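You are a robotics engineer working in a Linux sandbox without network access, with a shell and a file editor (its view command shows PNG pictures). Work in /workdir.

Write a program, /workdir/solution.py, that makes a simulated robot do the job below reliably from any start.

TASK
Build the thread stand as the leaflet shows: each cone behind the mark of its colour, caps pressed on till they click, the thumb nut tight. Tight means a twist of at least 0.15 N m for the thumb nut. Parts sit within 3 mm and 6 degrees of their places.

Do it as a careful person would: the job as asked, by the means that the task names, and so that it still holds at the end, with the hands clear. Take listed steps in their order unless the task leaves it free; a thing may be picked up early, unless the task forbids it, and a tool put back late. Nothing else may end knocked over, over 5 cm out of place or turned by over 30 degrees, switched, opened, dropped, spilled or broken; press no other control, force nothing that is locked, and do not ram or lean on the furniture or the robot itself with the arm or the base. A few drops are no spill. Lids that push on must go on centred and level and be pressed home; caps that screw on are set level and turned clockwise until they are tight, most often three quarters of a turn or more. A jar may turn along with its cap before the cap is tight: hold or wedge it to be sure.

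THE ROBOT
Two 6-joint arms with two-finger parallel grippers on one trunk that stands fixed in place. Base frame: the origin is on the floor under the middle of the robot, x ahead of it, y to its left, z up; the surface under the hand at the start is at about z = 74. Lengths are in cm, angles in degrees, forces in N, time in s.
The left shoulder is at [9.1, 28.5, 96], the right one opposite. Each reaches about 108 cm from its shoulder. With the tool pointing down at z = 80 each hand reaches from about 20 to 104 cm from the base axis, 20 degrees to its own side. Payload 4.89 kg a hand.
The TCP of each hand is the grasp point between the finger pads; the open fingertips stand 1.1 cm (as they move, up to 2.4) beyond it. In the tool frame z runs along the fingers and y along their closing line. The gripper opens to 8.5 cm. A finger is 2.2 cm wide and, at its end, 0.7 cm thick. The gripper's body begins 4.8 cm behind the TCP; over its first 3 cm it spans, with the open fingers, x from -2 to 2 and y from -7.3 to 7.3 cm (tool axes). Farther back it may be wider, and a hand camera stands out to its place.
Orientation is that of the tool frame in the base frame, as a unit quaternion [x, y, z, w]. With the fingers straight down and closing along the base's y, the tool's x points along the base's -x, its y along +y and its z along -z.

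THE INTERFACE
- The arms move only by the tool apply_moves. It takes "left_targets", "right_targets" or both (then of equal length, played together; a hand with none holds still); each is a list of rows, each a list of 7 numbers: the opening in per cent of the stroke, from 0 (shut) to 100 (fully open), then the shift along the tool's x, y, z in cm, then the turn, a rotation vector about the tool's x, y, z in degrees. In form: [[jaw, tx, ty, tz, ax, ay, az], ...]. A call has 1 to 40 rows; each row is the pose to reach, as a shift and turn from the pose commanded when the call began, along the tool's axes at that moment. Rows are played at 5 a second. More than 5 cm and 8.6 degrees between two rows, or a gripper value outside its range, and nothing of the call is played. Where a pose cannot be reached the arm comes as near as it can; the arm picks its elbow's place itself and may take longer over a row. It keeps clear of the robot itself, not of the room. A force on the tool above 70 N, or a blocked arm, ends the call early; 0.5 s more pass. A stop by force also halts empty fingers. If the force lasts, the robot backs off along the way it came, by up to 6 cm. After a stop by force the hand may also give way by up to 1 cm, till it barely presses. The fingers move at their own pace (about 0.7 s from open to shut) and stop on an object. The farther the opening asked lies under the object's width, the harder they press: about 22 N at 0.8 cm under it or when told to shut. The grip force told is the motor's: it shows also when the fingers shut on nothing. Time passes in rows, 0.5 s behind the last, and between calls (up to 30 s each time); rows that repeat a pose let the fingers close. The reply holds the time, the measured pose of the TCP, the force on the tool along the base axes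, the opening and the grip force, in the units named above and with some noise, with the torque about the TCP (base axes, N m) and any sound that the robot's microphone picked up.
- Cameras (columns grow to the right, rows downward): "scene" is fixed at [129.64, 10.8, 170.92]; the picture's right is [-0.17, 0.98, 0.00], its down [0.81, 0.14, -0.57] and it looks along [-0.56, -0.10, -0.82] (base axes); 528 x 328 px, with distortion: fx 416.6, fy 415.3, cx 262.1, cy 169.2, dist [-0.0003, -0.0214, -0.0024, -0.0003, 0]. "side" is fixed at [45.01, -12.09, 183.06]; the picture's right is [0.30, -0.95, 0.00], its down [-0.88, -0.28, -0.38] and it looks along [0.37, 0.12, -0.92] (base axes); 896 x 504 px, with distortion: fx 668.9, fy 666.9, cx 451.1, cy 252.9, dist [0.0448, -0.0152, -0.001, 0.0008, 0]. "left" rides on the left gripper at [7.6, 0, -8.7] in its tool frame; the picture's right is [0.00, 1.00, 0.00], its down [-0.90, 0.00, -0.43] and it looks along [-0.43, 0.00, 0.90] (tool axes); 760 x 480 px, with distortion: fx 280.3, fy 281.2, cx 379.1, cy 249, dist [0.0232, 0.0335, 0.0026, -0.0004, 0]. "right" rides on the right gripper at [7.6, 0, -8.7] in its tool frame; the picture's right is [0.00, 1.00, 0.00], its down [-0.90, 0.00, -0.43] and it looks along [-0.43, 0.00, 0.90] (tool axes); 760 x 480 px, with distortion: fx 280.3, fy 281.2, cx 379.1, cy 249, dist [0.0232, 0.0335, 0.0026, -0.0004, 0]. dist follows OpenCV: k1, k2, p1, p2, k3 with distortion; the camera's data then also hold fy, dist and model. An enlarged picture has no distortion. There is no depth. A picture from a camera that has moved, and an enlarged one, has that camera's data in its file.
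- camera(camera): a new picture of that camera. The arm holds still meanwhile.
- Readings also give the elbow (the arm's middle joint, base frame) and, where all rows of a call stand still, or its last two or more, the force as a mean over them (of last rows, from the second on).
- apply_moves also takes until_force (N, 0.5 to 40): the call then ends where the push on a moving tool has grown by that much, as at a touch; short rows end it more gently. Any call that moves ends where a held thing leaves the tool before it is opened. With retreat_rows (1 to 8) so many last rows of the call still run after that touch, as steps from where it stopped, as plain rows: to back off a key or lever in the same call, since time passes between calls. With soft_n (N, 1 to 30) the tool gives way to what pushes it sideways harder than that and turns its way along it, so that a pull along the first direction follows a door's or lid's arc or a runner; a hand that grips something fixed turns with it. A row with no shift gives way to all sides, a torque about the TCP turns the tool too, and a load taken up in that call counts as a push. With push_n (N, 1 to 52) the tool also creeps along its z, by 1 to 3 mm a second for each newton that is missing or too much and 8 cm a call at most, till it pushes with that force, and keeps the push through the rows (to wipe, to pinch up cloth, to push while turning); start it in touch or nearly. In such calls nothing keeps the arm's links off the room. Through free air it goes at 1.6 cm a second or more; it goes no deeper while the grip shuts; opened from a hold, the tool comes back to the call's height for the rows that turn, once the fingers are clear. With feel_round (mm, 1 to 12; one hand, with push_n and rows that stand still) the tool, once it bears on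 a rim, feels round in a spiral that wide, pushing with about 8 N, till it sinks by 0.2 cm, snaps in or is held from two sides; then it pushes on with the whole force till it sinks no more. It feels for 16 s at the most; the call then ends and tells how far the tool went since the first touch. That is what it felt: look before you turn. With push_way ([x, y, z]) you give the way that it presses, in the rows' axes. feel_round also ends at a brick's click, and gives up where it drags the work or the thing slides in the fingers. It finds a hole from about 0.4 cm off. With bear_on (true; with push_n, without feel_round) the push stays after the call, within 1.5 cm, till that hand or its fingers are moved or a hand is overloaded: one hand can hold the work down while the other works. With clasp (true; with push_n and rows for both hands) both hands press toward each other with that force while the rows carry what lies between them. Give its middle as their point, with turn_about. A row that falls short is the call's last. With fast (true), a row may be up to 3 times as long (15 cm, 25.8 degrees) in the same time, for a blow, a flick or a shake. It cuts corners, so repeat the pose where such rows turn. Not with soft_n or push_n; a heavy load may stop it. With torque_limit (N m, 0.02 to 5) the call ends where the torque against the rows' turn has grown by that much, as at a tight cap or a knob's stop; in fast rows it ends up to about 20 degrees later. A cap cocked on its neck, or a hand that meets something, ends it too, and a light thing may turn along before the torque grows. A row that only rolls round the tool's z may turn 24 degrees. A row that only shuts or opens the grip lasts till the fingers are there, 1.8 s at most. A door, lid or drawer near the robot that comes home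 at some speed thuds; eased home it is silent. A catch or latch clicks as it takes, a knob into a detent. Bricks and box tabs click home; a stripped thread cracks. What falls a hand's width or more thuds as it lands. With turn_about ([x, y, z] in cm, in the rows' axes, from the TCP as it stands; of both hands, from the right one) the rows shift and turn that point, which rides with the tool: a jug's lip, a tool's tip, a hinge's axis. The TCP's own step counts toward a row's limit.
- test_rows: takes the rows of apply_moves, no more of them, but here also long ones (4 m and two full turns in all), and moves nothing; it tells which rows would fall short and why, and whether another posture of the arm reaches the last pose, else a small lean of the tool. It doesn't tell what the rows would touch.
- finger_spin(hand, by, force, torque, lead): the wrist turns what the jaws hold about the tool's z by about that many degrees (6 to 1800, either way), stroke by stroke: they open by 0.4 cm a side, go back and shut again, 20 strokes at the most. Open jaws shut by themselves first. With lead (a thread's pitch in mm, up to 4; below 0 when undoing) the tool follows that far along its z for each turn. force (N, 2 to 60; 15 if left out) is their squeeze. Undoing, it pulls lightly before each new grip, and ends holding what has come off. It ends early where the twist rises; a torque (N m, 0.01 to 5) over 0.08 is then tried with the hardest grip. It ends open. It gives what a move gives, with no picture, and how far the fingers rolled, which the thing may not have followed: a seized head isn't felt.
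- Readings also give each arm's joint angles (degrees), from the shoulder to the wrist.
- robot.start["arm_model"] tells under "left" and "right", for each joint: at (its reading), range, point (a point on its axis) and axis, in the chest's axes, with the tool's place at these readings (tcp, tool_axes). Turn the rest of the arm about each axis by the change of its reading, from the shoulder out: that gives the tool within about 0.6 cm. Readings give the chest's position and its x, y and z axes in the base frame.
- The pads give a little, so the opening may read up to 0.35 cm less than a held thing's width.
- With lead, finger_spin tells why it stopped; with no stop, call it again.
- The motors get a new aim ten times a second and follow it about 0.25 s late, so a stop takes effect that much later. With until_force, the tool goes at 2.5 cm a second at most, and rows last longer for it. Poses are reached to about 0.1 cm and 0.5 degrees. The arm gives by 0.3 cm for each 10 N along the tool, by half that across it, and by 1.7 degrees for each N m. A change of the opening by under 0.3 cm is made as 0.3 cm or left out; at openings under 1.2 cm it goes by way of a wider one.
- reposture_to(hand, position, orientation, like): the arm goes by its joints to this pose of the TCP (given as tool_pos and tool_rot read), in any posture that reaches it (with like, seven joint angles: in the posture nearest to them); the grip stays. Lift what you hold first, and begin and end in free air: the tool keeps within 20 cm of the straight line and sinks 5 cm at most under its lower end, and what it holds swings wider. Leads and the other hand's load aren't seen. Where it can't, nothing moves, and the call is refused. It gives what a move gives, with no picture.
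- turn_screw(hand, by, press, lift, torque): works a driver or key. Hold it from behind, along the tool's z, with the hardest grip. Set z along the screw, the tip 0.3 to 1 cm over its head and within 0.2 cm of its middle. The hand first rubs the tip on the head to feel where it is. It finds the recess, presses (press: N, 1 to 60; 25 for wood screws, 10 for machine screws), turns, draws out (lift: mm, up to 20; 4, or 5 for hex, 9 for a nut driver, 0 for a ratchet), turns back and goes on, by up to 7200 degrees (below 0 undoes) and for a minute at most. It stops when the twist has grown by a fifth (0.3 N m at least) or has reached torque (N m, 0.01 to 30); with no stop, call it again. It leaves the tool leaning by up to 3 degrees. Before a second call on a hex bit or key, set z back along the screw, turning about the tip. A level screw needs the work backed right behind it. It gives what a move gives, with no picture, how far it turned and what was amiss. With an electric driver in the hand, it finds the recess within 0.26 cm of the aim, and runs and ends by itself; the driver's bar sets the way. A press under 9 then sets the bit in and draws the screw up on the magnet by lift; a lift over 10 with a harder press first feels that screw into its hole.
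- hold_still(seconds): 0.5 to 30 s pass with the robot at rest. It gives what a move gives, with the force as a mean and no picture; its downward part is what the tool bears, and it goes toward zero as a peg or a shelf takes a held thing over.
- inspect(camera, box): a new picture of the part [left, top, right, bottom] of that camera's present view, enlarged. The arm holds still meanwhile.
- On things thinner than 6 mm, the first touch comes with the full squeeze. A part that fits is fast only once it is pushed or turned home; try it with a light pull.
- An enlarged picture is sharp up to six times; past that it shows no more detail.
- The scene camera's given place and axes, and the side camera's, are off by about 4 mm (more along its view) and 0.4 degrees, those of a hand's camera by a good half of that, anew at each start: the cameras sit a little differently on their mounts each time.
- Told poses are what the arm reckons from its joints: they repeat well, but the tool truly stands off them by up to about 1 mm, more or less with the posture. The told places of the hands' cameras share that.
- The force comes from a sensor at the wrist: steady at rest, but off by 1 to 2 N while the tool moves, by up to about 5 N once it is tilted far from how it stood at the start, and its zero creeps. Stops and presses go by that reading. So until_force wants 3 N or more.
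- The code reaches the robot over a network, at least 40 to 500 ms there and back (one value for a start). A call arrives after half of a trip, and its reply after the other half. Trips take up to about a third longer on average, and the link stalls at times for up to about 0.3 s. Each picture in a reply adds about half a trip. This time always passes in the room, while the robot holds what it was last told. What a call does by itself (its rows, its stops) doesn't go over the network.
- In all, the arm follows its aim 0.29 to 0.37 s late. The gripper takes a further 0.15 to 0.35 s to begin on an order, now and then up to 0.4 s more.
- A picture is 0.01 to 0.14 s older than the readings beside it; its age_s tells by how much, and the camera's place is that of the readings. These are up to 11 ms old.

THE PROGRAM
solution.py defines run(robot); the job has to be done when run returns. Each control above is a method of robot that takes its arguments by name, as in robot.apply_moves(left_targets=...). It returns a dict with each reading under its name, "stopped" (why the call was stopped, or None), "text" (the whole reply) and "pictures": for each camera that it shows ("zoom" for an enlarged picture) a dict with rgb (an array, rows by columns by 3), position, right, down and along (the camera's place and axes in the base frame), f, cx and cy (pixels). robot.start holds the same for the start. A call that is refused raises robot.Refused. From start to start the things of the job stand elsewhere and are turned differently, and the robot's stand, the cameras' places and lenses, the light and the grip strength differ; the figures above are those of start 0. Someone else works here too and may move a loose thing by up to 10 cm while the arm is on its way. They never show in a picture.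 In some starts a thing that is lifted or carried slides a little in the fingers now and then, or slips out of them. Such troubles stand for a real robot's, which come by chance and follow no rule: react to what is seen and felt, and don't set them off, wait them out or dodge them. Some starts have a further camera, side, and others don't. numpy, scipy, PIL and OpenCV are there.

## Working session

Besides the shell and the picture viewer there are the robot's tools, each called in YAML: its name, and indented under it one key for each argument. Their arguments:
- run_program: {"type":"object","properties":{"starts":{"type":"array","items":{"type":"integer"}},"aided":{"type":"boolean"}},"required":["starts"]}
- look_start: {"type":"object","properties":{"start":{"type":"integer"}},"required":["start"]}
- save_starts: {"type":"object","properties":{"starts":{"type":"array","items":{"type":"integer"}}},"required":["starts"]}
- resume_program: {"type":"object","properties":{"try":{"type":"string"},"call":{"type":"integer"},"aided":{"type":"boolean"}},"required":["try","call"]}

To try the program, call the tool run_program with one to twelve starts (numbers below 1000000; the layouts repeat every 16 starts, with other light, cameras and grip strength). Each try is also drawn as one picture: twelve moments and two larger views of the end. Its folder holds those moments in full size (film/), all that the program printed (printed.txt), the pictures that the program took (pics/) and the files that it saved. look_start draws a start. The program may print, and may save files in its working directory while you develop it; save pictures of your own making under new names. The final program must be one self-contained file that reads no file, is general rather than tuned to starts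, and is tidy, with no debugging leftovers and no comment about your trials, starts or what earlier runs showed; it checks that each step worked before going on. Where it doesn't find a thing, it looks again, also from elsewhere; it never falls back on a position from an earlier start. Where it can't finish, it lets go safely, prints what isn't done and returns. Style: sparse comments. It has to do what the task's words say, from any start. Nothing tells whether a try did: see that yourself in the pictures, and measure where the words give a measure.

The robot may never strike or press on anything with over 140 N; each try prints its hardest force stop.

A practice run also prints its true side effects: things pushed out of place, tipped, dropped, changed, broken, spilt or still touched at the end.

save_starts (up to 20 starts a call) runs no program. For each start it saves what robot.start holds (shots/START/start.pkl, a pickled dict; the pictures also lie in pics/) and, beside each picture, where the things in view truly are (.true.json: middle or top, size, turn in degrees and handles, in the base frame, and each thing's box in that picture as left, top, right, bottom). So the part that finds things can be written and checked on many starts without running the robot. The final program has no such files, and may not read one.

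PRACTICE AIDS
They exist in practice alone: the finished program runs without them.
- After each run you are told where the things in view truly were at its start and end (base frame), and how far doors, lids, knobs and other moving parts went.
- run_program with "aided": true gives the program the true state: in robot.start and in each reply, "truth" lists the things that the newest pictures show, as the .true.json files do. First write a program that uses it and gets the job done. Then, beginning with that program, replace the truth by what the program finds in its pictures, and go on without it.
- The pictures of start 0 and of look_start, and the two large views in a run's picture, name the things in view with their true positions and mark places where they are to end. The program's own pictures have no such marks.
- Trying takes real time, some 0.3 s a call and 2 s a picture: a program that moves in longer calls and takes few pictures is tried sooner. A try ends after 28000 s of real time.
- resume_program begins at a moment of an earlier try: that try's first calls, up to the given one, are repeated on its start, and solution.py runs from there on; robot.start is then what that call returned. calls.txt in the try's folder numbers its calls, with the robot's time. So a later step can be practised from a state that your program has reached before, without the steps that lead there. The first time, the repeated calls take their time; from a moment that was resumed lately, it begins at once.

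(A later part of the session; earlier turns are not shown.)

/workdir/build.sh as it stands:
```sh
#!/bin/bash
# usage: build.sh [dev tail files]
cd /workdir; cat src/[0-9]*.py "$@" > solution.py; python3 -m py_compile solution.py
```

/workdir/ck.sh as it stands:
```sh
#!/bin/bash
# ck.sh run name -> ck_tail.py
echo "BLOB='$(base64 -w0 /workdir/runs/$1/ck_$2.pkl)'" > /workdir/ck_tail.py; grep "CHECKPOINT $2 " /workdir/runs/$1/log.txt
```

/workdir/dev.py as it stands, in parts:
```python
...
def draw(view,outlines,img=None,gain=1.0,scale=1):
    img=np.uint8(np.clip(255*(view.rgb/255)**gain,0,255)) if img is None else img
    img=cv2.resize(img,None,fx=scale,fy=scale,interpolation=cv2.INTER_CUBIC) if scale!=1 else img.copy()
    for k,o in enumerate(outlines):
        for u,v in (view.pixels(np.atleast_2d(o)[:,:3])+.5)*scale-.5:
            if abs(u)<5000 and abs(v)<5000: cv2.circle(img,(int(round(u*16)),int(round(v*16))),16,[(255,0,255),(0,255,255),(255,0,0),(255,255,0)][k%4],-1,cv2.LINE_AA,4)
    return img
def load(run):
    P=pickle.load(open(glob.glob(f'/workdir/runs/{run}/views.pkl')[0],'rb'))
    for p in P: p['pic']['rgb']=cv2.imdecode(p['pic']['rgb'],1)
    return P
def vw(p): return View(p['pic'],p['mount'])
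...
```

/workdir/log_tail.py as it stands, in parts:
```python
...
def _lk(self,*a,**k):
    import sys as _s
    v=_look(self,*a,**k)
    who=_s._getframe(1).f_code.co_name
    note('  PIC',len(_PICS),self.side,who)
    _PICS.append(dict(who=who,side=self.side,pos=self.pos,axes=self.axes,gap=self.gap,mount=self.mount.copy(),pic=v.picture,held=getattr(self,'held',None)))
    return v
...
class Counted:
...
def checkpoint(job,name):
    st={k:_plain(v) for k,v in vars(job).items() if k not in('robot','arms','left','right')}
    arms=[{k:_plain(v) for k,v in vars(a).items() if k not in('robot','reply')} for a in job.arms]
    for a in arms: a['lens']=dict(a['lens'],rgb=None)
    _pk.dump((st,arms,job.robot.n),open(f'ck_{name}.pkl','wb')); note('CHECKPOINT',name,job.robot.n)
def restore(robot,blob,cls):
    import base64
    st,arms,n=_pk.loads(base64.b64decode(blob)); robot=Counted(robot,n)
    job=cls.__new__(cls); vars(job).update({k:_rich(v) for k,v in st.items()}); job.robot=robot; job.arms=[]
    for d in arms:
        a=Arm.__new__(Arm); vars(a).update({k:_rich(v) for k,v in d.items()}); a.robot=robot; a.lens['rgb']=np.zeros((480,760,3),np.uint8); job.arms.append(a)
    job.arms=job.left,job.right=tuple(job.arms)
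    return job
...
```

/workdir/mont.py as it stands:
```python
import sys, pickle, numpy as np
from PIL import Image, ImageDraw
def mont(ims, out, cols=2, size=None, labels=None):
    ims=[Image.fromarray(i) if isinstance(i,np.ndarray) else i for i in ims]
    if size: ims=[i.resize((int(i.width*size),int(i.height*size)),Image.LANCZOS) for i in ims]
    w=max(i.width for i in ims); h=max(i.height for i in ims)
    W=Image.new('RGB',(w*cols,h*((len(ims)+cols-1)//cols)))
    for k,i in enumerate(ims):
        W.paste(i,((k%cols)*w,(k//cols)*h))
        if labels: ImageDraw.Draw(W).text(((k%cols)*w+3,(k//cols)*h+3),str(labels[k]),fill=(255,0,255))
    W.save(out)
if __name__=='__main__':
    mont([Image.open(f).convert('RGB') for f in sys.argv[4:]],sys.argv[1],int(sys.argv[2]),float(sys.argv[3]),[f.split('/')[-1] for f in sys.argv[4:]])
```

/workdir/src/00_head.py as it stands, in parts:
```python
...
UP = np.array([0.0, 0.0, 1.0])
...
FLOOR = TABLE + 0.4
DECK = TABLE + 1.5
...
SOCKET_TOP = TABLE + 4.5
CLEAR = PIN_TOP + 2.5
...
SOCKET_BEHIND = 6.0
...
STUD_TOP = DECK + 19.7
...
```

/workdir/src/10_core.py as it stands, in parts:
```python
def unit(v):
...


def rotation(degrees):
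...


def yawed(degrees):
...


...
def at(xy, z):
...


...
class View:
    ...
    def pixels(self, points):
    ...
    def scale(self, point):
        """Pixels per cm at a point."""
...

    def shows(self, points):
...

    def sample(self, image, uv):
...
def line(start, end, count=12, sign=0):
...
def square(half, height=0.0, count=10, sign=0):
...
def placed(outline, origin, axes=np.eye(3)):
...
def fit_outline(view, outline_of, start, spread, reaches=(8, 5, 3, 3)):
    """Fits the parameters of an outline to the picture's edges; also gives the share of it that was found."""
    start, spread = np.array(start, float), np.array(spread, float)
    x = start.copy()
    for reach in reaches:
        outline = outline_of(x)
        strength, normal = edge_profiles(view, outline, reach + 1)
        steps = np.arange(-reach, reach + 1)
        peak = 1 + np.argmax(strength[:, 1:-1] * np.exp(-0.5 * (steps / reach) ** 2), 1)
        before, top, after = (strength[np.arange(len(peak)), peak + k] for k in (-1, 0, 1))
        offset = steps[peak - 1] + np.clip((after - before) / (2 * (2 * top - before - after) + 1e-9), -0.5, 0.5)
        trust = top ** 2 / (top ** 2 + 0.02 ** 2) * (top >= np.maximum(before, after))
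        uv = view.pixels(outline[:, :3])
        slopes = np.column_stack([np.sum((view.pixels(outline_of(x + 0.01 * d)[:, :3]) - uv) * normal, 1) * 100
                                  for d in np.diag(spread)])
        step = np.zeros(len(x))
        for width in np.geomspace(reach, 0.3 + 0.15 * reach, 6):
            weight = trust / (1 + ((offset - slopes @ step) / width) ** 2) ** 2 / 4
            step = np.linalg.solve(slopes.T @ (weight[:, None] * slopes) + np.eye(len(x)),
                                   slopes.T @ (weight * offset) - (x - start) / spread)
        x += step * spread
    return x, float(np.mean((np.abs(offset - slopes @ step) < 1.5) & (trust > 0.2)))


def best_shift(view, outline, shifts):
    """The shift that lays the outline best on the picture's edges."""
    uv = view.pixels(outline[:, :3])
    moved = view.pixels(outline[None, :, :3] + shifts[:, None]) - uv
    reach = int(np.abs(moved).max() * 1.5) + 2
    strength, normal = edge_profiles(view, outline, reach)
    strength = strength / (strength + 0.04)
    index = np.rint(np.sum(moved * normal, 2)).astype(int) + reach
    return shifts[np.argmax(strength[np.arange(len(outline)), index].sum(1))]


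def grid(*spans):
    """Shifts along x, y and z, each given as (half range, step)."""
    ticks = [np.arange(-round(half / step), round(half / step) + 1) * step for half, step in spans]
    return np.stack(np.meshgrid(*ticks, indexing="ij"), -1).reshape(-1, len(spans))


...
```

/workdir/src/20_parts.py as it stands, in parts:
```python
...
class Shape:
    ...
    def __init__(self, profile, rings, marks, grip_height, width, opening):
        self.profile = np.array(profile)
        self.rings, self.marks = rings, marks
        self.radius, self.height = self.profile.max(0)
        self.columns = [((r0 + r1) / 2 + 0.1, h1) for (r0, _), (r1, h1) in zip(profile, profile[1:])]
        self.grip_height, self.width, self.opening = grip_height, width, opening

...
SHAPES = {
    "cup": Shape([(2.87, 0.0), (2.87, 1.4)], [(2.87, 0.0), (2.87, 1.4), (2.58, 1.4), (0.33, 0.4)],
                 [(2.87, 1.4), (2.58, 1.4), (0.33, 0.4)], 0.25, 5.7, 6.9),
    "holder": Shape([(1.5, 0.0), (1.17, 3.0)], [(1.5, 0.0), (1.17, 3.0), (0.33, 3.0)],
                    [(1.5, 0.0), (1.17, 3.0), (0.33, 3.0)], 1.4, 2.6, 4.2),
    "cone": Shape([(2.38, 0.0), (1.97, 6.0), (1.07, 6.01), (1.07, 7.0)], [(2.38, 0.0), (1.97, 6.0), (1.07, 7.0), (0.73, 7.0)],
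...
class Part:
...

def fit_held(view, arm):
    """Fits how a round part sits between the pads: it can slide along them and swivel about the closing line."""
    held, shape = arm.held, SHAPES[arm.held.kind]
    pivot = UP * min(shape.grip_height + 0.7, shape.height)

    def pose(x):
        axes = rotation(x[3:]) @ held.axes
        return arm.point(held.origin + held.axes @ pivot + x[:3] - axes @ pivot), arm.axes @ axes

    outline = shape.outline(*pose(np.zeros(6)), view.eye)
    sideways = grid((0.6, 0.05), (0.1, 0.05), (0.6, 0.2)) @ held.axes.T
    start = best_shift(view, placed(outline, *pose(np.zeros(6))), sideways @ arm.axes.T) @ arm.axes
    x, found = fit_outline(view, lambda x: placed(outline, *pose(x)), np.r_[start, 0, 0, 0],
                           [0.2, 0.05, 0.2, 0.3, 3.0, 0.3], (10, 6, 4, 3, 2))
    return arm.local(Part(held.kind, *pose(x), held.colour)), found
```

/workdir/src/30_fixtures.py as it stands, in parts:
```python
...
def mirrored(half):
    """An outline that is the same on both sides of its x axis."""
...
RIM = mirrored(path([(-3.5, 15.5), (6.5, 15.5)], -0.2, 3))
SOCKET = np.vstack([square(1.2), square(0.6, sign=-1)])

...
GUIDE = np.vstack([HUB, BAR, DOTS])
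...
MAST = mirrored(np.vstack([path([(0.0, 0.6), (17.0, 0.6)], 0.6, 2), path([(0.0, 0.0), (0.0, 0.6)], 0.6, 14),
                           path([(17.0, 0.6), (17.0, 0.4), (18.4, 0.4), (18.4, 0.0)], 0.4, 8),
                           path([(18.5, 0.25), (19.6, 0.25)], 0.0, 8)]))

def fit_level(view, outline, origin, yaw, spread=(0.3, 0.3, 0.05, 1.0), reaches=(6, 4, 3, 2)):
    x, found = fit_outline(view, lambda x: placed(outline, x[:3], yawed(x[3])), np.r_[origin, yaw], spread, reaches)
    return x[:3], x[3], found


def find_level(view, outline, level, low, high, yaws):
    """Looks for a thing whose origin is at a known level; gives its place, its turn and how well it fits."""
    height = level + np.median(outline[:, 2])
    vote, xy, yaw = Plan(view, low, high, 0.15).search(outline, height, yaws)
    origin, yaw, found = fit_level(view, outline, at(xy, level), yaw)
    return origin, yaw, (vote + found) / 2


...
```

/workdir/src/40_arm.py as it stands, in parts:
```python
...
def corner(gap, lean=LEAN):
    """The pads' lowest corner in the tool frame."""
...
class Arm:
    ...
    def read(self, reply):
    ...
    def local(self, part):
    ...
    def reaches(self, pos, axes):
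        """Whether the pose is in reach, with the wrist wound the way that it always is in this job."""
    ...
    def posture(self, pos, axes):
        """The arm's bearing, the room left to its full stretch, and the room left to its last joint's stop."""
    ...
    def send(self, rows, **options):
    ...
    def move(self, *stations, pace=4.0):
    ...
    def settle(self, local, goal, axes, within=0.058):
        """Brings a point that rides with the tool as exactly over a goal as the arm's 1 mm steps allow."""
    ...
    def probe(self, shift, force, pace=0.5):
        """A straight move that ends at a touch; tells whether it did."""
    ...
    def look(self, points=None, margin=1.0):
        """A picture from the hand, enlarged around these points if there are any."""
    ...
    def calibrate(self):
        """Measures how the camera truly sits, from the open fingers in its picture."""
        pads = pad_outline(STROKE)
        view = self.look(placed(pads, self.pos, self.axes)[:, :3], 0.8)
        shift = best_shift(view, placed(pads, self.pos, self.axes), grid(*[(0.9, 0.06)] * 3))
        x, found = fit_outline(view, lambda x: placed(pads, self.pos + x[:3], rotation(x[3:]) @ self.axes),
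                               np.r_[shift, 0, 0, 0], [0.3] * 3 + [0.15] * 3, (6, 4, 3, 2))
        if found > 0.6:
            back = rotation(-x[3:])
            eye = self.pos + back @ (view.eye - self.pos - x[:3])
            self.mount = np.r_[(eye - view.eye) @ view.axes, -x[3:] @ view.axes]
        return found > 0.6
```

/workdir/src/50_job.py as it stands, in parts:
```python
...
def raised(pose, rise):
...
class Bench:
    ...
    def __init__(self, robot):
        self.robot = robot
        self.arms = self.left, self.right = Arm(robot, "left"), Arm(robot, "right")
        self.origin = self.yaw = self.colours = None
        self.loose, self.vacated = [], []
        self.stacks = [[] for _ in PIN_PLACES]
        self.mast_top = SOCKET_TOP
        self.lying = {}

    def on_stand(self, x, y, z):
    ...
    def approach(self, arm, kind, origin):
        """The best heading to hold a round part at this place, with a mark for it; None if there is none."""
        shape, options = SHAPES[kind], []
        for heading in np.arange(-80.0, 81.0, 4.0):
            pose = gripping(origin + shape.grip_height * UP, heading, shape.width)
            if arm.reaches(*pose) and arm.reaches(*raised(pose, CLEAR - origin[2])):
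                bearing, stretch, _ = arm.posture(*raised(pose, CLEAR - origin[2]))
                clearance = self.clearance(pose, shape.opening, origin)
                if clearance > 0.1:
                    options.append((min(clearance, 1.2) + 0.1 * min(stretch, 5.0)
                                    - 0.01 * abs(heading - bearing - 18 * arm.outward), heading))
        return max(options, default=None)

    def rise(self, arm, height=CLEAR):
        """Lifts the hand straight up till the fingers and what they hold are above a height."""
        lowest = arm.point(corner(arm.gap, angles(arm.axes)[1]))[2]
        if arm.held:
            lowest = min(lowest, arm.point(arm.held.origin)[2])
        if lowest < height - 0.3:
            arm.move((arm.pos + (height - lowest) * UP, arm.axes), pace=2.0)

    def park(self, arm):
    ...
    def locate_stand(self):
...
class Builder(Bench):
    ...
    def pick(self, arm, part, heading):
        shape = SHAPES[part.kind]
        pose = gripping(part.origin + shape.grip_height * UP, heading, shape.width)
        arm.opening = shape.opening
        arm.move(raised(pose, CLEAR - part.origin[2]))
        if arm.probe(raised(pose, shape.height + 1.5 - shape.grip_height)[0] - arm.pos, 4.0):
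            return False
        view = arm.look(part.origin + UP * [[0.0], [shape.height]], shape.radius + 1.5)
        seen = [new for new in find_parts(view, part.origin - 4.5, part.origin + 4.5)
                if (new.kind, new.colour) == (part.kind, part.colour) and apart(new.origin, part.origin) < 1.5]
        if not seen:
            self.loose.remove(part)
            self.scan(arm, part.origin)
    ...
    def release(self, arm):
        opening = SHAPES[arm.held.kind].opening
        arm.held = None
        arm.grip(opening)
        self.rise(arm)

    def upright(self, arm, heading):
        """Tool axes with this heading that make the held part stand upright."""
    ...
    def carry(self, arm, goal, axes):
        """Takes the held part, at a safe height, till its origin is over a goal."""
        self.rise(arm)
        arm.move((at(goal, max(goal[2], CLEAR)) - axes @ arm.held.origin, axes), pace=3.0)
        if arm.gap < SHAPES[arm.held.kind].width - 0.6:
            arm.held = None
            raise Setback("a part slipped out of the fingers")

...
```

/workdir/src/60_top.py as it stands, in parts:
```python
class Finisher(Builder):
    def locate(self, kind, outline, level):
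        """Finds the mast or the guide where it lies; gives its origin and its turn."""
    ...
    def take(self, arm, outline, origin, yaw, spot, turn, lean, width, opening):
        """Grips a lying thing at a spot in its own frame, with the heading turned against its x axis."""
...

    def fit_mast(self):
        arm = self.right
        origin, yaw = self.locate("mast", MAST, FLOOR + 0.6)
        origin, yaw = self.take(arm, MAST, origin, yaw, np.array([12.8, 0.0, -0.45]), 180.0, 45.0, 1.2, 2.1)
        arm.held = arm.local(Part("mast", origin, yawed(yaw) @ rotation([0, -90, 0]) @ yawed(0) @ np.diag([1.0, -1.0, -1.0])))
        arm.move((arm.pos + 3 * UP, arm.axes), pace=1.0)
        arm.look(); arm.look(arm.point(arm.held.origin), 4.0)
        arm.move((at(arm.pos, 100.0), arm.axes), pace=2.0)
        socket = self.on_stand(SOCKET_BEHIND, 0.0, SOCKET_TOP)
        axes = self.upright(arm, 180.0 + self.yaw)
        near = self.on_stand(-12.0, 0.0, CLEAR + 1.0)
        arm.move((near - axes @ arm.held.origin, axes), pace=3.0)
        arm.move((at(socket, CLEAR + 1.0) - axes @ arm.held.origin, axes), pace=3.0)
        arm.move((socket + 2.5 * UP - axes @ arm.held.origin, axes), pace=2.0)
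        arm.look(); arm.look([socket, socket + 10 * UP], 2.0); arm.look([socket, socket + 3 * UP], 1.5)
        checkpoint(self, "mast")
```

```bash
cd /workdir; cat > lg.sh <<'E'
#!/bin/bash
# lg.sh run [tail n]
sed 's/<run<run//; s/<run//; s/q7 \([-0-9]*\)\.[0-9]*/q\1/; s/  */ /g' /workdir/runs/$1/log.txt | tail -${2:-40} | cut -c1-${3:-170}
E
chmod +x lg.sh; ./lg.sh 008_start0 34; cat > sh.py <<'E'
from dev import *
P=load(sys.argv[1]); ks=[int(k) for k in sys.argv[2].split(',')]
size=float(sys.argv[3]) if len(sys.argv)>3 else 1
mont([np.uint8(255*(P[k]['pic']['rgb']/255)**.75) for k in ks],'v/a.png',2 if size>.7 else 3,size=size,labels=[f"{k} {P[k]['who']}" for k in ks])
E
python3 sh.py 008_start0 -6,-5,-4,-3,-2,-1
```

```text
cal True [ 0.15 2.3 -3.34 -0.1 0.2 0.29]
 PIC 1 right calibrate
cal True [ 2.63 2.11 0.62 -0.14 -0.3 -1.01]
 . 7.70 l move<park [ 53.99 48. 104.04] [35.2 15.1] g 8.51 F [ 0.4 -0.1 1.6] T 0.01 q-166
 . 12.50 r move<park [ 54.03 -47.96 104. ] [-34.7 15.1] g 8.51 F [-0.3 1.1 -0.9] T 0.01 q-167
 . 16.20 r move<overlook<locate_stand [79.04 -6.17 98.95] [ 0.3 14.9] g 8.51 F [-0.8 0. 0.5] T 0.01 q-162
 PIC 2 right overlook
stand [88.72 -6.22 75.49] -0.66 ['yellow', 'red', 'green', 'blue']
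 . 19.10 r move<overlook<locate [65.81 -6.86 96.81] [ 8.7 14.9] g 8.51 F [ 0.4 -0.1 -0.1] T 0.01 q-168
 PIC 3 right overlook
locate mast [65.1 2.63 75. ] 275.27 0.77846885
 . 27.30 r move<take<fit_mast [65.8 -6.9 96.89] [-155.3 32.8] g 2.07 F [-0.4 1.1 -0.8] T 0.08 q-3
 . 31.80 r move<take<fit_mast [ 66.36 -11.06 89.31] [95.6 44.9] g 2.07 F [-0.1 1.4 2.4] T -0.05 q82
 . 36.20 r probe<take<fit_mast [ 66.37 -11.02 81.01] [95.6 44.8] g 2.07 F [0. 1.4 2.1] T -0.03 q82
 PIC 4 right take
take [65.17 2.63 75.01] 275.29 0.83
 . 38.00 r move<settle<take [ 66.38 -11.03 79.03] [95.2 45.3] g 2.07 F [0.5 1.5 2.4] T 0.01 q83
 . 39.20 r move<settle<take [ 66.38 -11.03 79.04] [95.2 45.3] g 2.07 F [0.4 1.5 2.4] T -0.01 q83
 . 40.50 r move<settle<take [ 66.5 -11.08 79.03] [95.1 45.3] g 2.07 F [-0.7 1.8 1.6] T -0.11 q83
 . 41.70 r move<settle<take [ 66.5 -11.08 79.03] [95.2 45.3] g 2.07 F [-0.5 1.6 1.8] T -0.09 q83
 . 43.60 r probe<take<fit_mast [ 66.38 -11.03 77.08] [95.2 45.3] g 2.07 F [-0.3 2.1 2.2] T -0.08 q83
 . 45.50 r grip<take<fit_mast [ 66.38 -11.03 77.08] [95.2 45.3] g 1.20 F [-0.3 2. 2.3] T -0.05 q83
gap 1.20
 . 47.30 r move<fit_mast [ 66.37 -11.01 80.05] [95.2 45.2] g 1.20 F [-0.2 1.1 0.9] T -0.09 q83
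 PIC 5 right fit_mast
 PIC 6 right fit_mast
 . 51.20 r move<fit_mast [ 66.39 -11.02 99.98] [95.1 45.3] g 1.20 F [0.5 0.9 0.4] T -0.03 q83
 . 55.50 r move<fit_mast [ 74.67 -6.07 101.32] [179.1 -44.7] g 1.20 F [-0.4 -1.2 0.7] T 0.14 q17
 . 57.70 r move<fit_mast [ 92.69 -6.33 101.29] [179.4 -44.6] g 1.20 F [-0.3 -0.4 0. ] T 0.05 q13
 . 59.60 r move<fit_mast [92.67 -6.31 94.77] [179.4 -44.6] g 1.20 F [ 0.1 -1. 0.1] T 0.12 q13
 PIC 7 right fit_mast
 PIC 8 right fit_mast
 PIC 9 right fit_mast
CHECKPOINT mast 28
```

View /workdir/v/a.png

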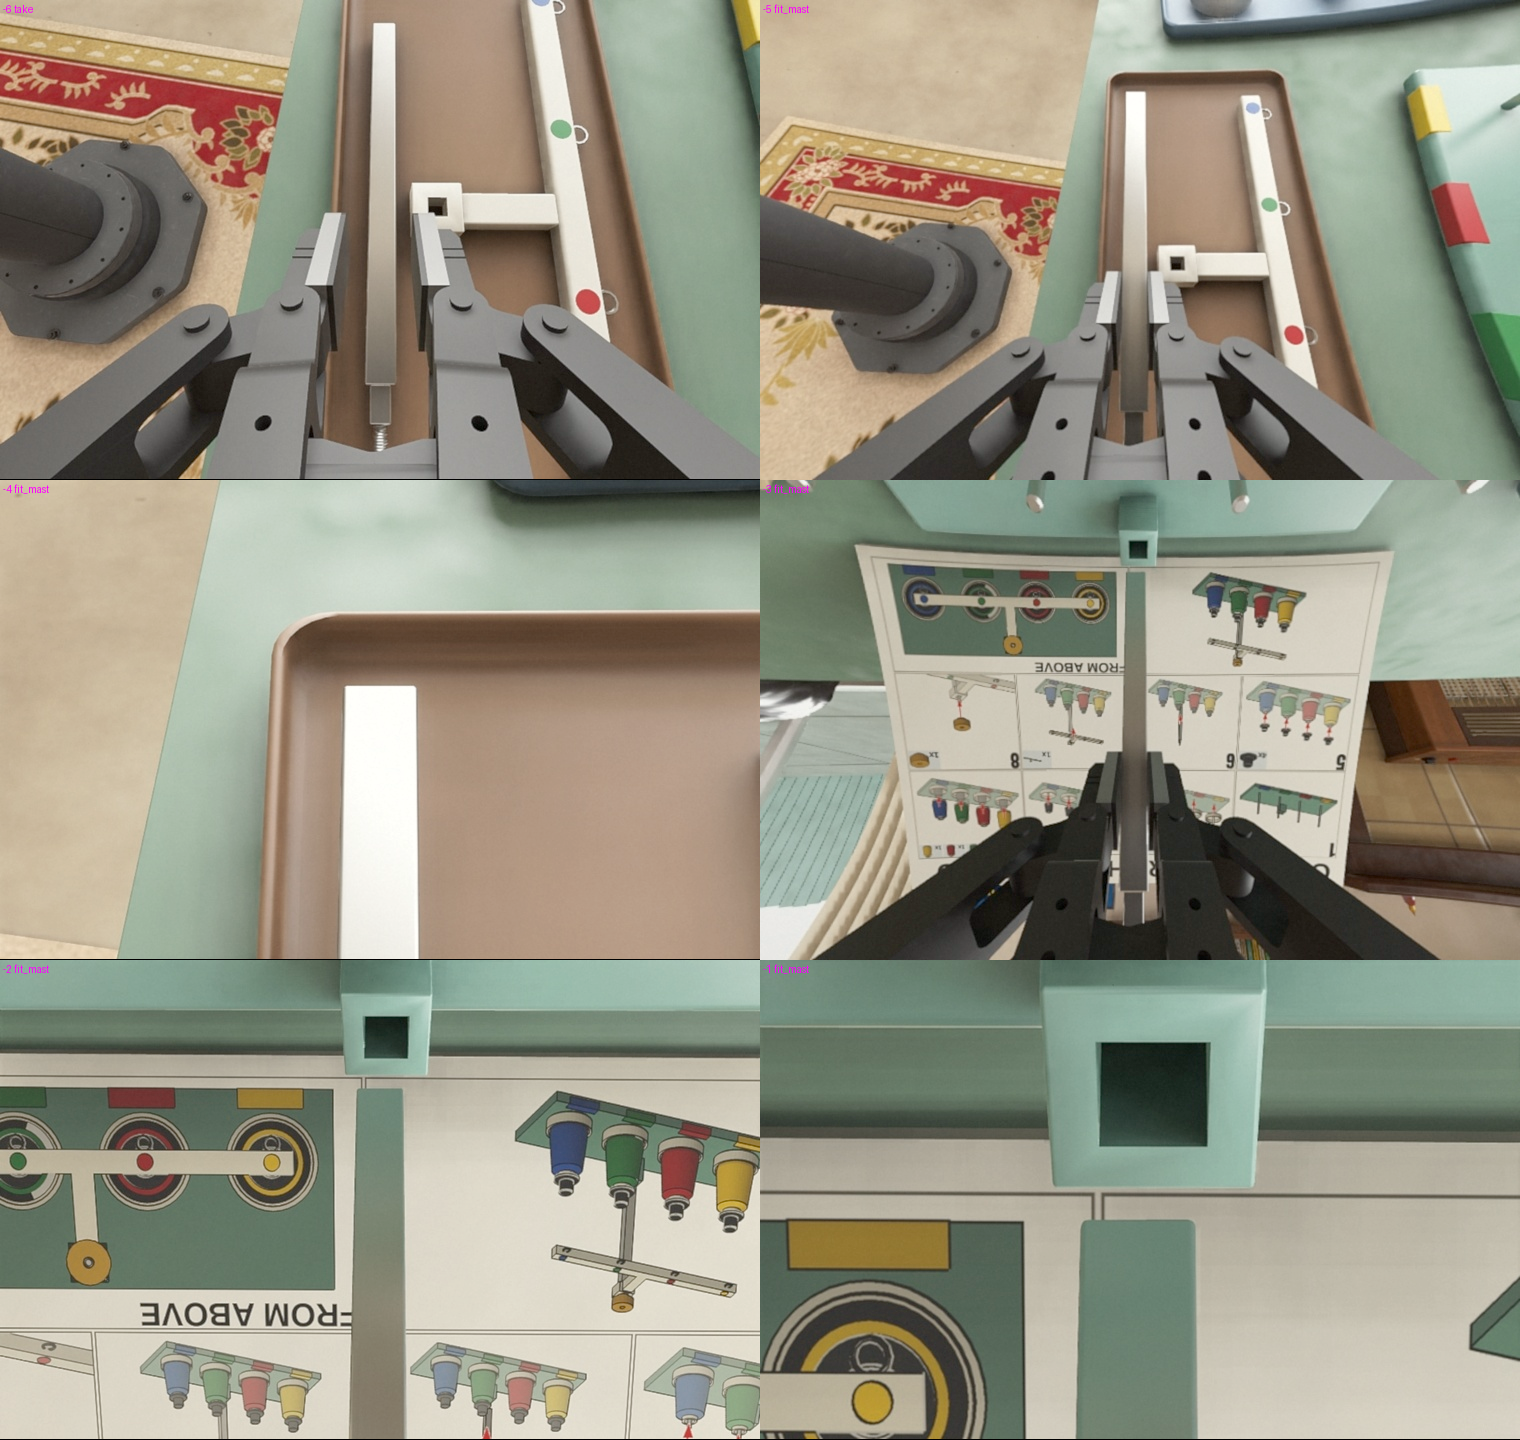

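```bash
cd /workdir && cat > ed.py <<'E'
def sub(f,a,b,n=1):
    f='/workdir/src/'+f if '/' not in f else f
    s=open(f).read(); assert a in s,(f,a); open(f,'w').write(s.replace(a,b,n))
def cut(f,a,b,new):
    f='/workdir/src/'+f if '/' not in f else f
    s=open(f).read(); i=s.index(a); j=s.index(b,i) if b else len(s); open(f,'w').write(s[:i]+new+s[j:])
E
python3 - <<'E'
from ed import *
cut('10_core.py','def best_shift(','def grid(','''def best_pose(view, outline, origins, axes, blur=1.2):
    """Of many poses, the number of the one that lays the outline best on the picture's edges."""
    turned = np.swapaxes(axes, -1, -2)
    points = origins[:, None] + outline[:, :3] @ turned
    uv = view.pixels(points)
    along = unit(view.pixels(points + 0.01 * outline[:, 3:6] @ turned) - uv)
    smooth = cv2.GaussianBlur(view.log, (0, 0), blur)
    right, down = (view.sample(cv2.Sobel(smooth, cv2.CV_32F, *order) / 8, uv) for order in ((1, 0), (0, 1)))
    change = right * along[..., 1:] - down * along[..., :1]
    sign = outline[:, 6]
    strength = np.where(sign == 0, np.sqrt(np.mean(change ** 2, 2)), np.maximum(sign * change.mean(2), 0))
    return int(np.argmax(np.sum(strength / (strength + 0.05 / blur), 1)))


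''')
sub('10_core.py','"""Shifts along x, y and z, each given as (half range, step)."""','"""All combinations of values, each kind given as (half range, step)."""')
sub('40_arm.py','''        shift = best_shift(view, placed(pads, self.pos, self.axes), grid(*[(0.9, 0.06)] * 3))
''','''        shifts = grid(*[(0.8, 0.08)] * 3)
        shift = shifts[best_pose(view, pads, self.pos + shifts, self.axes)]
''')
cut('20_parts.py','def fit_held(',None,'')
sub('20_parts.py','''        self.grip_height, self.width''','''        self.pivot = UP * min(grip_height + 0.7, self.height)
        self.grip_height, self.width''')
sub('30_fixtures.py','''

def fit_level(''','''
# Held, the mast's z points to its stud and its x to the camera.
MAST_FACE = mirrored(np.vstack([line((0.6, 0.6, 0.2), (0.6, 0.6, 10.5), 30), line((0.6, 0.0, 0.0), (0.6, 0.5, 0.0), 10),
                                line((0.6, 0.6, 15.0), (0.6, 0.6, 17.0), 6), line((0.6, 0.0, 17.0), (0.6, 0.55, 17.0), 8)]))


class Frame:
    """A part that is not round: its edges as seen in the hand, and how it is gripped."""

    def __init__(self, edges, pivot, width, opening):
        self.edges, self.pivot, self.width, self.opening = edges, np.array(pivot), width, opening

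    def outline(self, *_):
        return self.edges


GRIPS = dict(SHAPES, mast=Frame(MAST_FACE, (0.25, 0.0, 12.8), 1.2, 2.1),
             guide=Frame(GUIDE, (0.0, 0.0, 1.0), 2.2, 3.6))


def fit_held(view, arm):
    """Fits how a part sits between the pads: it can slide along them and swivel about the closing line."""
    held, grip = arm.held, GRIPS[arm.held.kind]
    axes = arm.axes @ held.axes
    pivot = arm.point(held.origin) + axes @ grip.pivot
    across = np.cross(arm.axes[:, 1], axes[:, 2])
    ways = np.array([across, arm.axes[:, 1], axes[:, 2]])

    def pose(x):
        turned = rotation(x[..., 3:] @ ways) @ axes
        return pivot + x[..., :3] @ ways - turned @ grip.pivot, turned

    outline = grip.outline(*pose(np.zeros(6)), view.eye)
    if held.kind == "mast":
        guesses = grid((0, 1), (0.1, 0.1), (1.5, 0.1), (0, 1), (14.0, 0.5), (0, 1))
        spread = [0.05, 0.05, 0.3, 0.3, 3.0, 0.3]
    else:
        guesses = grid((0.7, 0.05), (0.1, 0.05), (0.6, 0.2), (0, 1), (12.0, 4.0), (0, 1))
        spread = [0.2, 0.05, 0.2, 0.3, 3.0, 0.3]
    start = guesses[best_pose(view, outline, *pose(guesses), 0.025 * view.scale(pivot) + 0.3)]
    outline = grip.outline(*pose(start), view.eye)
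    x, found = fit_outline(view, lambda x: placed(outline, *pose(x)), start, spread, (8, 5, 3, 2))
    note("held", held.kind, start, x, found)
    return arm.local(Part(held.kind, *pose(x), held.colour)), found


def fit_level(''')
sub('50_job.py','opening = SHAPES[arm.held.kind].opening','opening = GRIPS[arm.held.kind].opening')
sub('50_job.py','arm.gap < SHAPES[arm.held.kind].width','arm.gap < GRIPS[arm.held.kind].width')
E
cat >> dev.py <<'E'
def note(*a): print(*a)
class FakeArm:
    point=Arm.point; local=Arm.local
    def __init__(s,p):
        s.pos,s.axes,s.gap=p['pos'],p['axes'],p['gap']; h=p['held']
        s.held=Part(h['kind'],h['origin'],h['axes'],h['colour']) if h else None
E
python3 - <<'E'
s=open('/workdir/log_tail.py').read()
s=s.replace("held=getattr(self,'held',None)","held=self.held and Part(self.held.kind,self.held.origin.copy(),self.held.axes.copy(),self.held.colour)")
open('/workdir/log_tail.py','w').write(s)
E
cat > t6.py <<'E'
from dev import *
np.set_printoptions(precision=2)
P=load('008_start0'); ims=[]
for k in (5,7,8):
    a=FakeArm(P[k]); v=vw(P[k]); t0=time.time(); h,f=fit_held(v,a); print(a.point(h.origin),a.point(a.held.origin),time.time()-t0)
    ims.append(draw(v,[placed(MAST_FACE,a.point(h.origin),a.axes@h.axes)]))
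for k in (7,8,9):
    v=vw(P[k]); o,y,f=fit_level(v,SOCKET,np.array([94.72,-6.29,78.5]),-.66,(.3,.3,.03,1),(12,8,4,3,2)); print(o,y,f)
x,f=fit_outline(v,lambda x:placed(np.vstack([square(x[4]),square(x[3],sign=-1)]),x[:3],yawed(y)),[*o,.6,1.2],[.1,.1,.01,.1,.1]); print(x,f)
P=load('007_start2')
for p in P:
    if p['who']=='sight_pin' and p['held']['kind'] in('cap','cone'):
        fit_held(vw(p),FakeArm(p))
E
python3 t6.py
```

```text
held mast [0. 0. 0. 0. 0. 0.] [-0.    0.    0.03  0.02  0.32 -0.  ] 0.9259259259259259
[65.18  2.62 78.03] [65.17  2.65 77.96] 0.2597618103027344
held mast [ 0.  -0.1 -0.1  0.  -0.5  0. ] [ 0.   -0.1  -0.08  0.01 -0.39  0.  ] 0.8888888888888888
[94.8  -6.39 80.97] [94.71 -6.29 81.05] 0.19086813926696777
held mast [ 0.  -0.1 -1.   0.  -4.   0. ] [-0.   -0.08 -0.92  0.02 -3.66 -0.01] 0.5833333333333334
[95.52 -6.37 80.17] [94.71 -6.29 81.05] 0.5116195678710938
[94.68 -6.22 78.5 ] -0.738308456732609 0.7125
[94.73 -6.21 78.5 ] -0.8277279934072785 0.775
[94.77 -6.22 78.5 ] -0.7655699912374948 0.65
[94.73 -6.22 78.5   0.62  1.2 ] 0.625
held cone [-0.05  0.05  0.    0.    0.    0.  ] [-0.08  0.05  0.03 -0.04  0.32  0.  ] 0.7377049180327869
held cone [0.   0.05 0.   0.   0.   0.  ] [-0.    0.03  0.02  0.03  0.45 -0.  ] 0.7213114754098361
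held cone [-0.05  0.    0.    0.    0.    0.  ] [-0.07  0.    0.1  -0.04  0.66  0.  ] 0.680327868852459
held cone [0.   0.05 0.   0.   0.   0.  ] [-0.04  0.04  0.09 -0.03  0.28  0.  ] 0.6639344262295082
held cap [-0.05 -0.05  0.    0.    0.    0.  ] [-0.05 -0.    0.03 -0.   -0.23 -0.  ] 0.475
held cap [ 0.   0.  -0.2  0.   0.   0. ] [-0.01 -0.02 -0.04 -0.   -0.29 -0.  ] 0.475
held cap [0.05 0.   0.   0.   0.   0.  ] [ 0.01  0.04  0.07  0.03 -0.8   0.  ] 0.525
held cap [0. 0. 0. 0. 0. 0.] [-0.03 -0.02  0.02 -0.03 -0.8  -0.  ] 0.4625
held cap [0.  0.  0.2 0.  0.  0. ] [-0.03  0.04  0.11 -0.02 -0.78 -0.  ] 0.5125
```

```bash
cd /workdir && python3 - <<'E'
from ed import *
cut('30_fixtures.py','def fit_held(','def fit_level(','''def fit_held(view, arm, search=True):
    """Fits how a part sits between the pads: it can slide along them and swivel about the closing line."""
    held, grip = arm.held, GRIPS[arm.held.kind]
    axes = arm.axes @ held.axes
    pivot = arm.point(held.origin) + axes @ grip.pivot
    ways = np.array([np.cross(arm.axes[:, 1], axes[:, 2]), arm.axes[:, 1], axes[:, 2]])

    def pose(x):
        turned = rotation(x[..., 3:] @ ways) @ axes
        return pivot + x[..., :3] @ ways - turned @ grip.pivot, turned

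    start, spread = np.zeros(6), [0.02, 0.05, 0.02, 0.2, 0.1, 0.2]
    if search:
        if held.kind == "mast":
            guesses = grid((0, 1), (0.1, 0.1), (1.5, 0.1), (0, 1), (14.0, 0.5), (0, 1))
            spread = [0.05, 0.05, 0.3, 0.3, 3.0, 0.3]
        else:
            guesses = grid((0.7, 0.05), (0.1, 0.05), (0.6, 0.2), (0, 1), (12.0, 4.0), (0, 1))
            spread = [0.2, 0.05, 0.2, 0.3, 3.0, 0.3]
        outline = grip.outline(*pose(start), view.eye)
        start = guesses[best_pose(view, outline, *pose(guesses), 0.025 * view.scale(pivot) + 0.3)]
    outline = grip.outline(*pose(start), view.eye)
    x, found = fit_outline(view, lambda x: placed(outline, *pose(x)), start, spread, (8, 5, 3, 2))
    note("held", held.kind, start, x, found)
    return arm.local(Part(held.kind, *pose(x), held.colour)), found


''')
sub('30_fixtures.py','square(0.6, sign=-1)','square(0.62, sign=-1)')
E
./ck.sh 008_start0 mast; cat > x5.py <<'E'
@guarded
def run(robot):
    job=restore(robot,BLOB,Finisher); arm=job.right
    socket=job.on_stand(SOCKET_BEHIND,0,SOCKET_TOP)
    arm.held,f=fit_held(arm.look(),arm)
    v=arm.look([socket,socket+4*UP],1.5)
    arm.held,f=fit_held(v,arm,False)
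    socket,yaw,f=fit_level(v,SOCKET,socket,job.yaw,(.3,.3,.02,.5),(16,10,6,4,3,2)); note('socket',socket,yaw,f)
    axes=job.upright(arm,180+job.yaw)
    for off in ([0,0],[.1,0],[-.1,0],[0,.1],[0,-.1],[.2,0],[-.2,0],[0,.2]):
        arm.settle(arm.held.origin,socket+at(off,.5),axes)
        e0=arm.point(arm.held.origin)-socket
        t=arm.probe(-1.3*UP,7.0,.25)
        note('TRY',off,e0,t,arm.point(arm.held.origin)-socket)
        arm.move((arm.pos+1.5*UP,arm.axes),pace=.5)
    arm.held,f=fit_held(arm.look(),arm)
    arm.settle(arm.held.origin,socket+at([.2,.2],.4),axes)
    arm.probe(-1.0*UP,3.0,.25)
    arm.send([[0,0,0,0,0,0,0]]*3,push_n=8,feel_round=4,push_way=list(-UP@arm.axes))
    note('FEEL',arm.point(arm.held.origin)-socket,arm.reply['text'][-500:],list(arm.reply))
    arm.look()
E
./build.sh log_tail.py ck_tail.py x5.py
```

```text
CHECKPOINT mast 28
```

resume_program:
  try: "008_start0"
  call: 28

```text
start 0: the program ran to its end; ended at 125 s after 35 calls; force stops 0; side effects: cone mast is still touched; picture: runs/009_start0/film.png
truly, at the start (base frame, cm): thread stand base middle [90.4, -6.1, 79.1], turned -91.0 degrees; cone cup middle [71.2, 19.0, 75.1], turned -82.0 degrees; cone holder middle [70.2, 26.8, 75.9], turned -82.0 degrees; yellow overlocker cone middle [89.3, -32.5, 77.9], turned -93.0 degrees; cone cup middle [79.7, 28.0, 75.1], turned -82.0 degrees; cone holder middle [80.7, 20.2, 75.9], turned -82.0 degrees; red overlocker cone middle [90.2, 21.5, 77.9], turned -82.0 degrees; cone cup middle [70.1, -31.4, 75.1], turned -93.0 degrees; cone holder middle [79.7, -32.0, 75.9], turned -93.0 degrees; green overlocker cone middle [88.3, -48.3, 77.9], turned -93.0 degrees; cone cup middle [79.2, -39.8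, 75.1], turned -93.0 degrees; cone holder middle [69.6, -39.3, 75.9], turned -93.0 degrees; blue overlocker cone middle [88.2, 37.1, 77.9], turned -82.0 degrees; square mast middle [66.0, -7.1, 75.0], turned 44.0 degrees; thread guide middle [71.7, -6.8, 75.1], turned 95.0 degrees; cone cap middle [78.6, 35.9, 75.4], turned -82.0 degrees
truly, at the end (base frame, cm): thread stand base middle [90.4, -6.3, 79.1], turned -91.0 degrees; cone cup middle [71.2, 19.0, 75.1], turned -82.0 degrees; cone holder middle [70.2, 26.8, 75.9], turned -82.0 degrees; yellow overlocker cone middle [89.3, -32.5, 77.9], turned -93.0 degrees; cone cup middle [79.7, 28.0, 75.1], turned -82.0 degrees; cone holder middle [80.7, 20.2, 75.9], turned -82.0 degrees; red overlocker cone middle [90.2, 21.5, 77.9], turned -82.0 degrees; cone cup middle [70.1, -31.4, 75.1], turned -93.0 degrees; cone holder middle [79.7, -32.0, 75.9], turned -93.0 degrees; green overlocker cone middle [88.3, -48.3, 77.9], turned -93.0 degrees; cone cup middle [79.2, -39.8, 75.1], turned -93.0 degrees; cone holder middle [69.6, -39.3, 75.9], turned -93.0 degrees; blue overlocker cone middle [88.2, 37.1, 77.9], turned -82.0 degrees; square mast middle [94.8, -6.4, 85.3], turned -1.0 degrees; thread guide middle [71.7, -6.8, 75.1], turned 95.0 degrees; cone cap middle [78.6, 35.9, 75.4], turned -82.0 degrees
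```

```bash
cd /workdir; ls runs | tail -1; grep -v "^  [.P]" runs/009*/log.txt | cut -c1-900; tail -22 runs/009*/log.txt | grep "^  \." | cut -c1-500
```

```text
009_start0
held mast [ 0.  -0.1 -0.1  0.  -0.5  0. ] [ 0.   -0.09 -0.08  0.11 -0.36 -0.  ] 0.87
held mast [0. 0. 0. 0. 0. 0.] [ 0.    0.02  0.    0.05 -0.01 -0.  ] 0.36
socket [94.72 -6.18 78.5 ] -0.66 0.61
TRY [0, 0] [-0.02  0.05  0.5 ] False [-0.01  0.06 -0.81]
TRY [0.1, 0] [ 0.06 -0.04  0.52] False [ 0.08 -0.05 -0.77]
TRY [-0.1, 0] [-0.14  0.03  0.54] False [-0.12 -0.02 -0.79]
TRY [0, 0.1] [-0.03  0.1   0.48] False [-0.05  0.08 -0.82]
TRY [0, -0.1] [-0.06 -0.13  0.52] False [-0.04 -0.08 -0.82]
TRY [0.2, 0] [0.15 0.04 0.5 ] False [ 0.13 -0.04 -0.8 ]
TRY [-0.2, 0] [-0.26 -0.01  0.46] True [-0.22 -0.02 -0.05]
TRY [0, 0.2] [-0.01  0.2   0.49] False [-0.01  0.15 -0.83]
held mast [ 0.  -0.1  0.   0.   0.   0. ] [ 0.   -0.08  0.1  -0.1   0.21 -0.  ] 0.77
FEEL [ 0.41 -0.39 -3.  ] inger_gap: 1.2
right_finger_force: 22.1
right_joint angles: [17.5, 57.7, 0.0, 62.6, 164.7, 103.4, 13.8]
right_elbow: [39.99, -30.48, 118.7]
right joints allow a turn about the tool's z of: [160.0, -180.0]
the right tool went since the first touch: [-0.09, -0.59, -0.28]
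chest position: [0.0, -0.0, 96.0]
chest axes: [[1.0, -0.0002, 0.0], [0.0002, 1.0, 0.0], [0.0, 0.0, 1.0]]
stopped in row 3 (right hand): it sank and bears again, or is held from two sides; the commanded pose is now the measured one ['stopped', 'text', 'clock', 'left_tool_pos', 'left_tool_rot', 'left_ft_force', 'left_mean force', 'left_wrist_torque', 'left_finger_gap', 'left_finger_force', 'left_joint angles', 'left_elbow', 'right_tool_pos', 'right_tool_rot', 'right_ft_force', 'right_mean force', 'right_wrist_torque', 'right_finger_gap', 'right_finger_force', 'right_joint angles', 'right_elbow', "right joints allow a turn about the tool's z of", 'the right tool went since the first touch', 'chest position', 'chest axes', 'stopped in row 3 (right hand)', 'pictures']
  . 102.60 r probe<run<run [92.29 -6.19 92.23] [179.4 -44.9] g 1.20 F [ 0.5 -0.2  1.5] T 0.04 q7 13.10 TOUCH
  . 104.50 r move<run<run [92.3  -6.21 93.72] [179.4 -44.8] g 1.20 F [ 0.  -0.5 -0.7] T 0.05 q7 13.10
  . 105.70 r move<settle<run [92.54 -5.98 92.78] [179.4 -44.8] g 1.20 F [ 0.4 -0.6  1.1] T 0.07 q7 13.20
  . 108.00 r probe<run<run [92.54 -6.   91.46] [179.3 -44.8] g 1.20 F [ 0.  -0.6 -0.2] T 0.01 q7 13.10
  . 109.90 r move<run<run [92.56 -5.99 93.03] [179.4 -44.8] g 1.20 F [-0.3  0.  -0.8] T 0.00 q7 13.20
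  . 111.80 r move<settle<run [92.78 -5.87 92.49] [179.4 -44.8] g 1.20 F [-0.5  0.1  0.5] T 0.01 q7 13.20
  . 113.40 r probe<run<run [92.76 -5.87 92.13] [179.3 -44.8] g 1.20 F [-1.  -0.9  0.2] T 0.05 q7 13.20 TOUCH
  . 124.30 r run<run<<module> [92.71 -6.49 89.14] [178.4 -46. ] g 1.20 F [-1.  -2.1  6.5] T -0.01 q7 13.80 the right tool went since the first touch: [-0.09, -0.59, -0.28] stopped in row 3 (right hand): it sank and bears again, or is held from two sides; the commanded pose is now the measured one
```

```bash
cd /workdir
python3 - <<'E'
from ed import *
sub('10_core.py','''    return x, float(np.mean((np.abs(offset - slopes @ step) < 1.5) & (trust > 0.2)))''','''    matched = np.sum((np.abs(offset - slopes @ step) < 1.5) & (trust > 0.2))
    return x, float(matched / max(np.sum(view.shows(outline[:, :3])), 0.5 * len(outline)))''')
sub('50_job.py','def rise(self, arm, height=CLEAR):','def rise(self, arm, height=None):')
sub('50_job.py','''        lowest = arm.point(corner(''','''        height = height or self.safe_height
        lowest = arm.point(corner(''')
sub('50_job.py','        self.lying = {}','        self.safe_height = CLEAR\n        self.lying = {}')
sub('50_job.py','max(goal[2], CLEAR)','max(goal[2], self.safe_height)')
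sub('50_job.py','arm.move(raised(pose, CLEAR - part.origin[2]))','arm.move(raised(pose, self.safe_height - part.origin[2]))')
sub('50_job.py','''            if arm.reaches(*pose) and arm.reaches(*raised(pose, CLEAR - origin[2])):
                bearing, stretch, _ = arm.posture(*raised(pose, CLEAR - origin[2]))''','''            above = raised(pose, self.safe_height - origin[2])
            if arm.reaches(*pose) and arm.reaches(*above):
                bearing, stretch, _ = arm.posture(*above)''')
cut('60_top.py','    def fit_mast(',None,'''    def fit_mast(self):
        arm = self.right
        origin, yaw = self.locate("mast", MAST, FLOOR + 0.6)
        origin, yaw = self.take(arm, MAST, origin, yaw, np.array([12.8, 0.0, -0.45]), 180.0, 45.0, 1.2, 2.1)
        arm.held = arm.local(Part("mast", origin, yawed(yaw) @ np.array([[0.0, 0, 1], [0, -1, 0], [1, 0, 0]])))
        arm.move((arm.pos + 3.0 * UP, arm.axes), pace=1.0)
        arm.move((at(arm.pos, CLEAR + 13.0), arm.axes), pace=2.0)
        socket = self.on_stand(SOCKET_BEHIND, 0.0, SOCKET_TOP)
        axes = self.upright(arm, 180.0 + self.yaw)
        arm.move((self.on_stand(-12.0, 0.0, CLEAR + 1.0) - axes @ arm.held.origin, axes), pace=3.0)
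        self.carry(arm, socket, axes)
        arm.move((socket + 2.5 * UP - axes @ arm.held.origin, axes), pace=2.0)
        arm.held, found = fit_held(arm.look(), arm)
        view = arm.look([socket, socket + 5.0 * UP], 1.5)
        arm.held, _ = fit_held(view, arm, search=False)
        socket, yaw, quality = find_level(view, SOCKET, SOCKET_TOP, socket - 3.0, socket + 3.0, [self.yaw], 0.04)
        note("socket", socket, yaw, quality)
        arm.settle(arm.held.origin, socket + 0.5 * UP, self.upright(arm, 180.0 + self.yaw), 0.07)
        arm.probe(at(socket, DECK - 0.5) - arm.point(arm.held.origin), 7.0)
        note("mast in", arm.point(arm.held.origin) - socket)
        arm.held = None
        arm.grip(3.0)
        arm.move((arm.pos - 7.0 * arm.axes[:, 2], arm.axes), pace=2.0)
        self.mast_top, self.safe_height = STUD_TOP, STUD_TOP + 2.0

    def fit_guide(self):
        arm = self.right
        origin, yaw = self.locate("guide", GUIDE, FLOOR)
        origin, yaw = self.take(arm, GUIDE, origin, yaw, np.array([0.0, 0.0, 0.25]), 0.0, 32.0, 2.2, 3.6)
        arm.held = arm.local(Part("guide", origin, yawed(yaw)))
        arm.move((arm.pos + 3.0 * UP, arm.axes), pace=1.0)
        arm.look()
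        self.rise(arm, CLEAR)
        axes = self.upright(arm, self.yaw)
        arm.move((self.on_stand(-18.0, 0.0, self.safe_height) - axes @ arm.held.origin, axes), pace=3.0)
        top = self.on_stand(SOCKET_BEHIND, 0.0, STUD_TOP)
        self.carry(arm, top - 2.8 * yawed(self.yaw)[:, 0], axes)
        arm.look()
        arm.look([top, arm.point(arm.held.origin)], 2.0)
        checkpoint(self, "guide")


''')
sub('30_fixtures.py','def find_level(view, outline, level, low, high, yaws):','def find_level(view, outline, level, low, high, yaws, pitch=0.15):')
sub('30_fixtures.py','high, 0.15).search','high, pitch).search')
E
cat > x4.py <<'E'
@guarded
def run(robot):
    job=Finisher(Counted(robot))
    for a in job.arms: note('cal',a.calibrate(),a.mount*10)
    for a in job.arms: job.park(a)
    job.locate_stand(); note('stand',job.origin,job.yaw,job.colours)
    job.fit_mast()
    job.fit_guide()
E
./build.sh log_tail.py x4.py
```

```text
(no output)
```

run_program:
  starts: [0]

```text
start 0: the program ran to its end; ended at 107 s after 46 calls; force stops 0; side effects: cone guide is still touched; picture: runs/010_start0/film.png
truly, at the start (base frame, cm): thread stand base middle [90.4, -6.1, 79.1], turned -91.0 degrees; cone cup middle [71.2, 19.0, 75.1], turned -82.0 degrees; cone holder middle [70.2, 26.8, 75.9], turned -82.0 degrees; yellow overlocker cone middle [89.3, -32.5, 77.9], turned -93.0 degrees; cone cup middle [79.7, 28.0, 75.1], turned -82.0 degrees; cone holder middle [80.7, 20.2, 75.9], turned -82.0 degrees; red overlocker cone middle [90.2, 21.5, 77.9], turned -82.0 degrees; cone cup middle [70.1, -31.4, 75.1], turned -93.0 degrees; cone holder middle [79.7, -32.0, 75.9], turned -93.0 degrees; green overlocker cone middle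 [88.3, -48.3, 77.9], turned -93.0 degrees; cone cup middle [79.2, -39.8, 75.1], turned -93.0 degrees; cone holder middle [69.6, -39.3, 75.9], turned -93.0 degrees; blue overlocker cone middle [88.2, 37.1, 77.9], turned -82.0 degrees; square mast middle [66.0, -7.1, 75.0], turned 44.0 degrees; thread guide middle [71.7, -6.8, 75.1], turned 95.0 degrees; cone cap middle [78.6, 35.9, 75.4], turned -82.0 degrees
truly, at the end (base frame, cm): thread stand base middle [90.4, -6.1, 79.1], turned -91.0 degrees; cone cup middle [71.2, 19.0, 75.1], turned -82.0 degrees; cone holder middle [70.2, 26.8, 75.9], turned -82.0 degrees; yellow overlocker cone middle [89.3, -32.5, 77.9], turned -93.0 degrees; cone cup middle [79.7, 28.0, 75.1], turned -82.0 degrees; cone holder middle [80.7, 20.2, 75.9], turned -82.0 degrees; red overlocker cone middle [90.2, 21.5, 77.9], turned -82.0 degrees; cone cup middle [70.1, -31.4, 75.1], turned -93.0 degrees; cone holder middle [79.7, -32.0, 75.9], turned -93.0 degrees; green overlocker cone middle [88.3, -48.3, 77.9], turned -93.0 degrees; cone cup middle [79.2, -39.8, 75.1], turned -93.0 degrees; cone holder middle [69.6, -39.3, 75.9], turned -93.0 degrees; blue overlocker cone middle [88.2, 37.1, 77.9], turned -82.0 degrees; square mast middle [84.6, -5.7, 77.2], turned 180.0 degrees; thread guide middle [88.6, -6.2, 97.8], turned -91.0 degrees; cone cap middle [78.6, 35.9, 75.4], turned -82.0 degrees
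```

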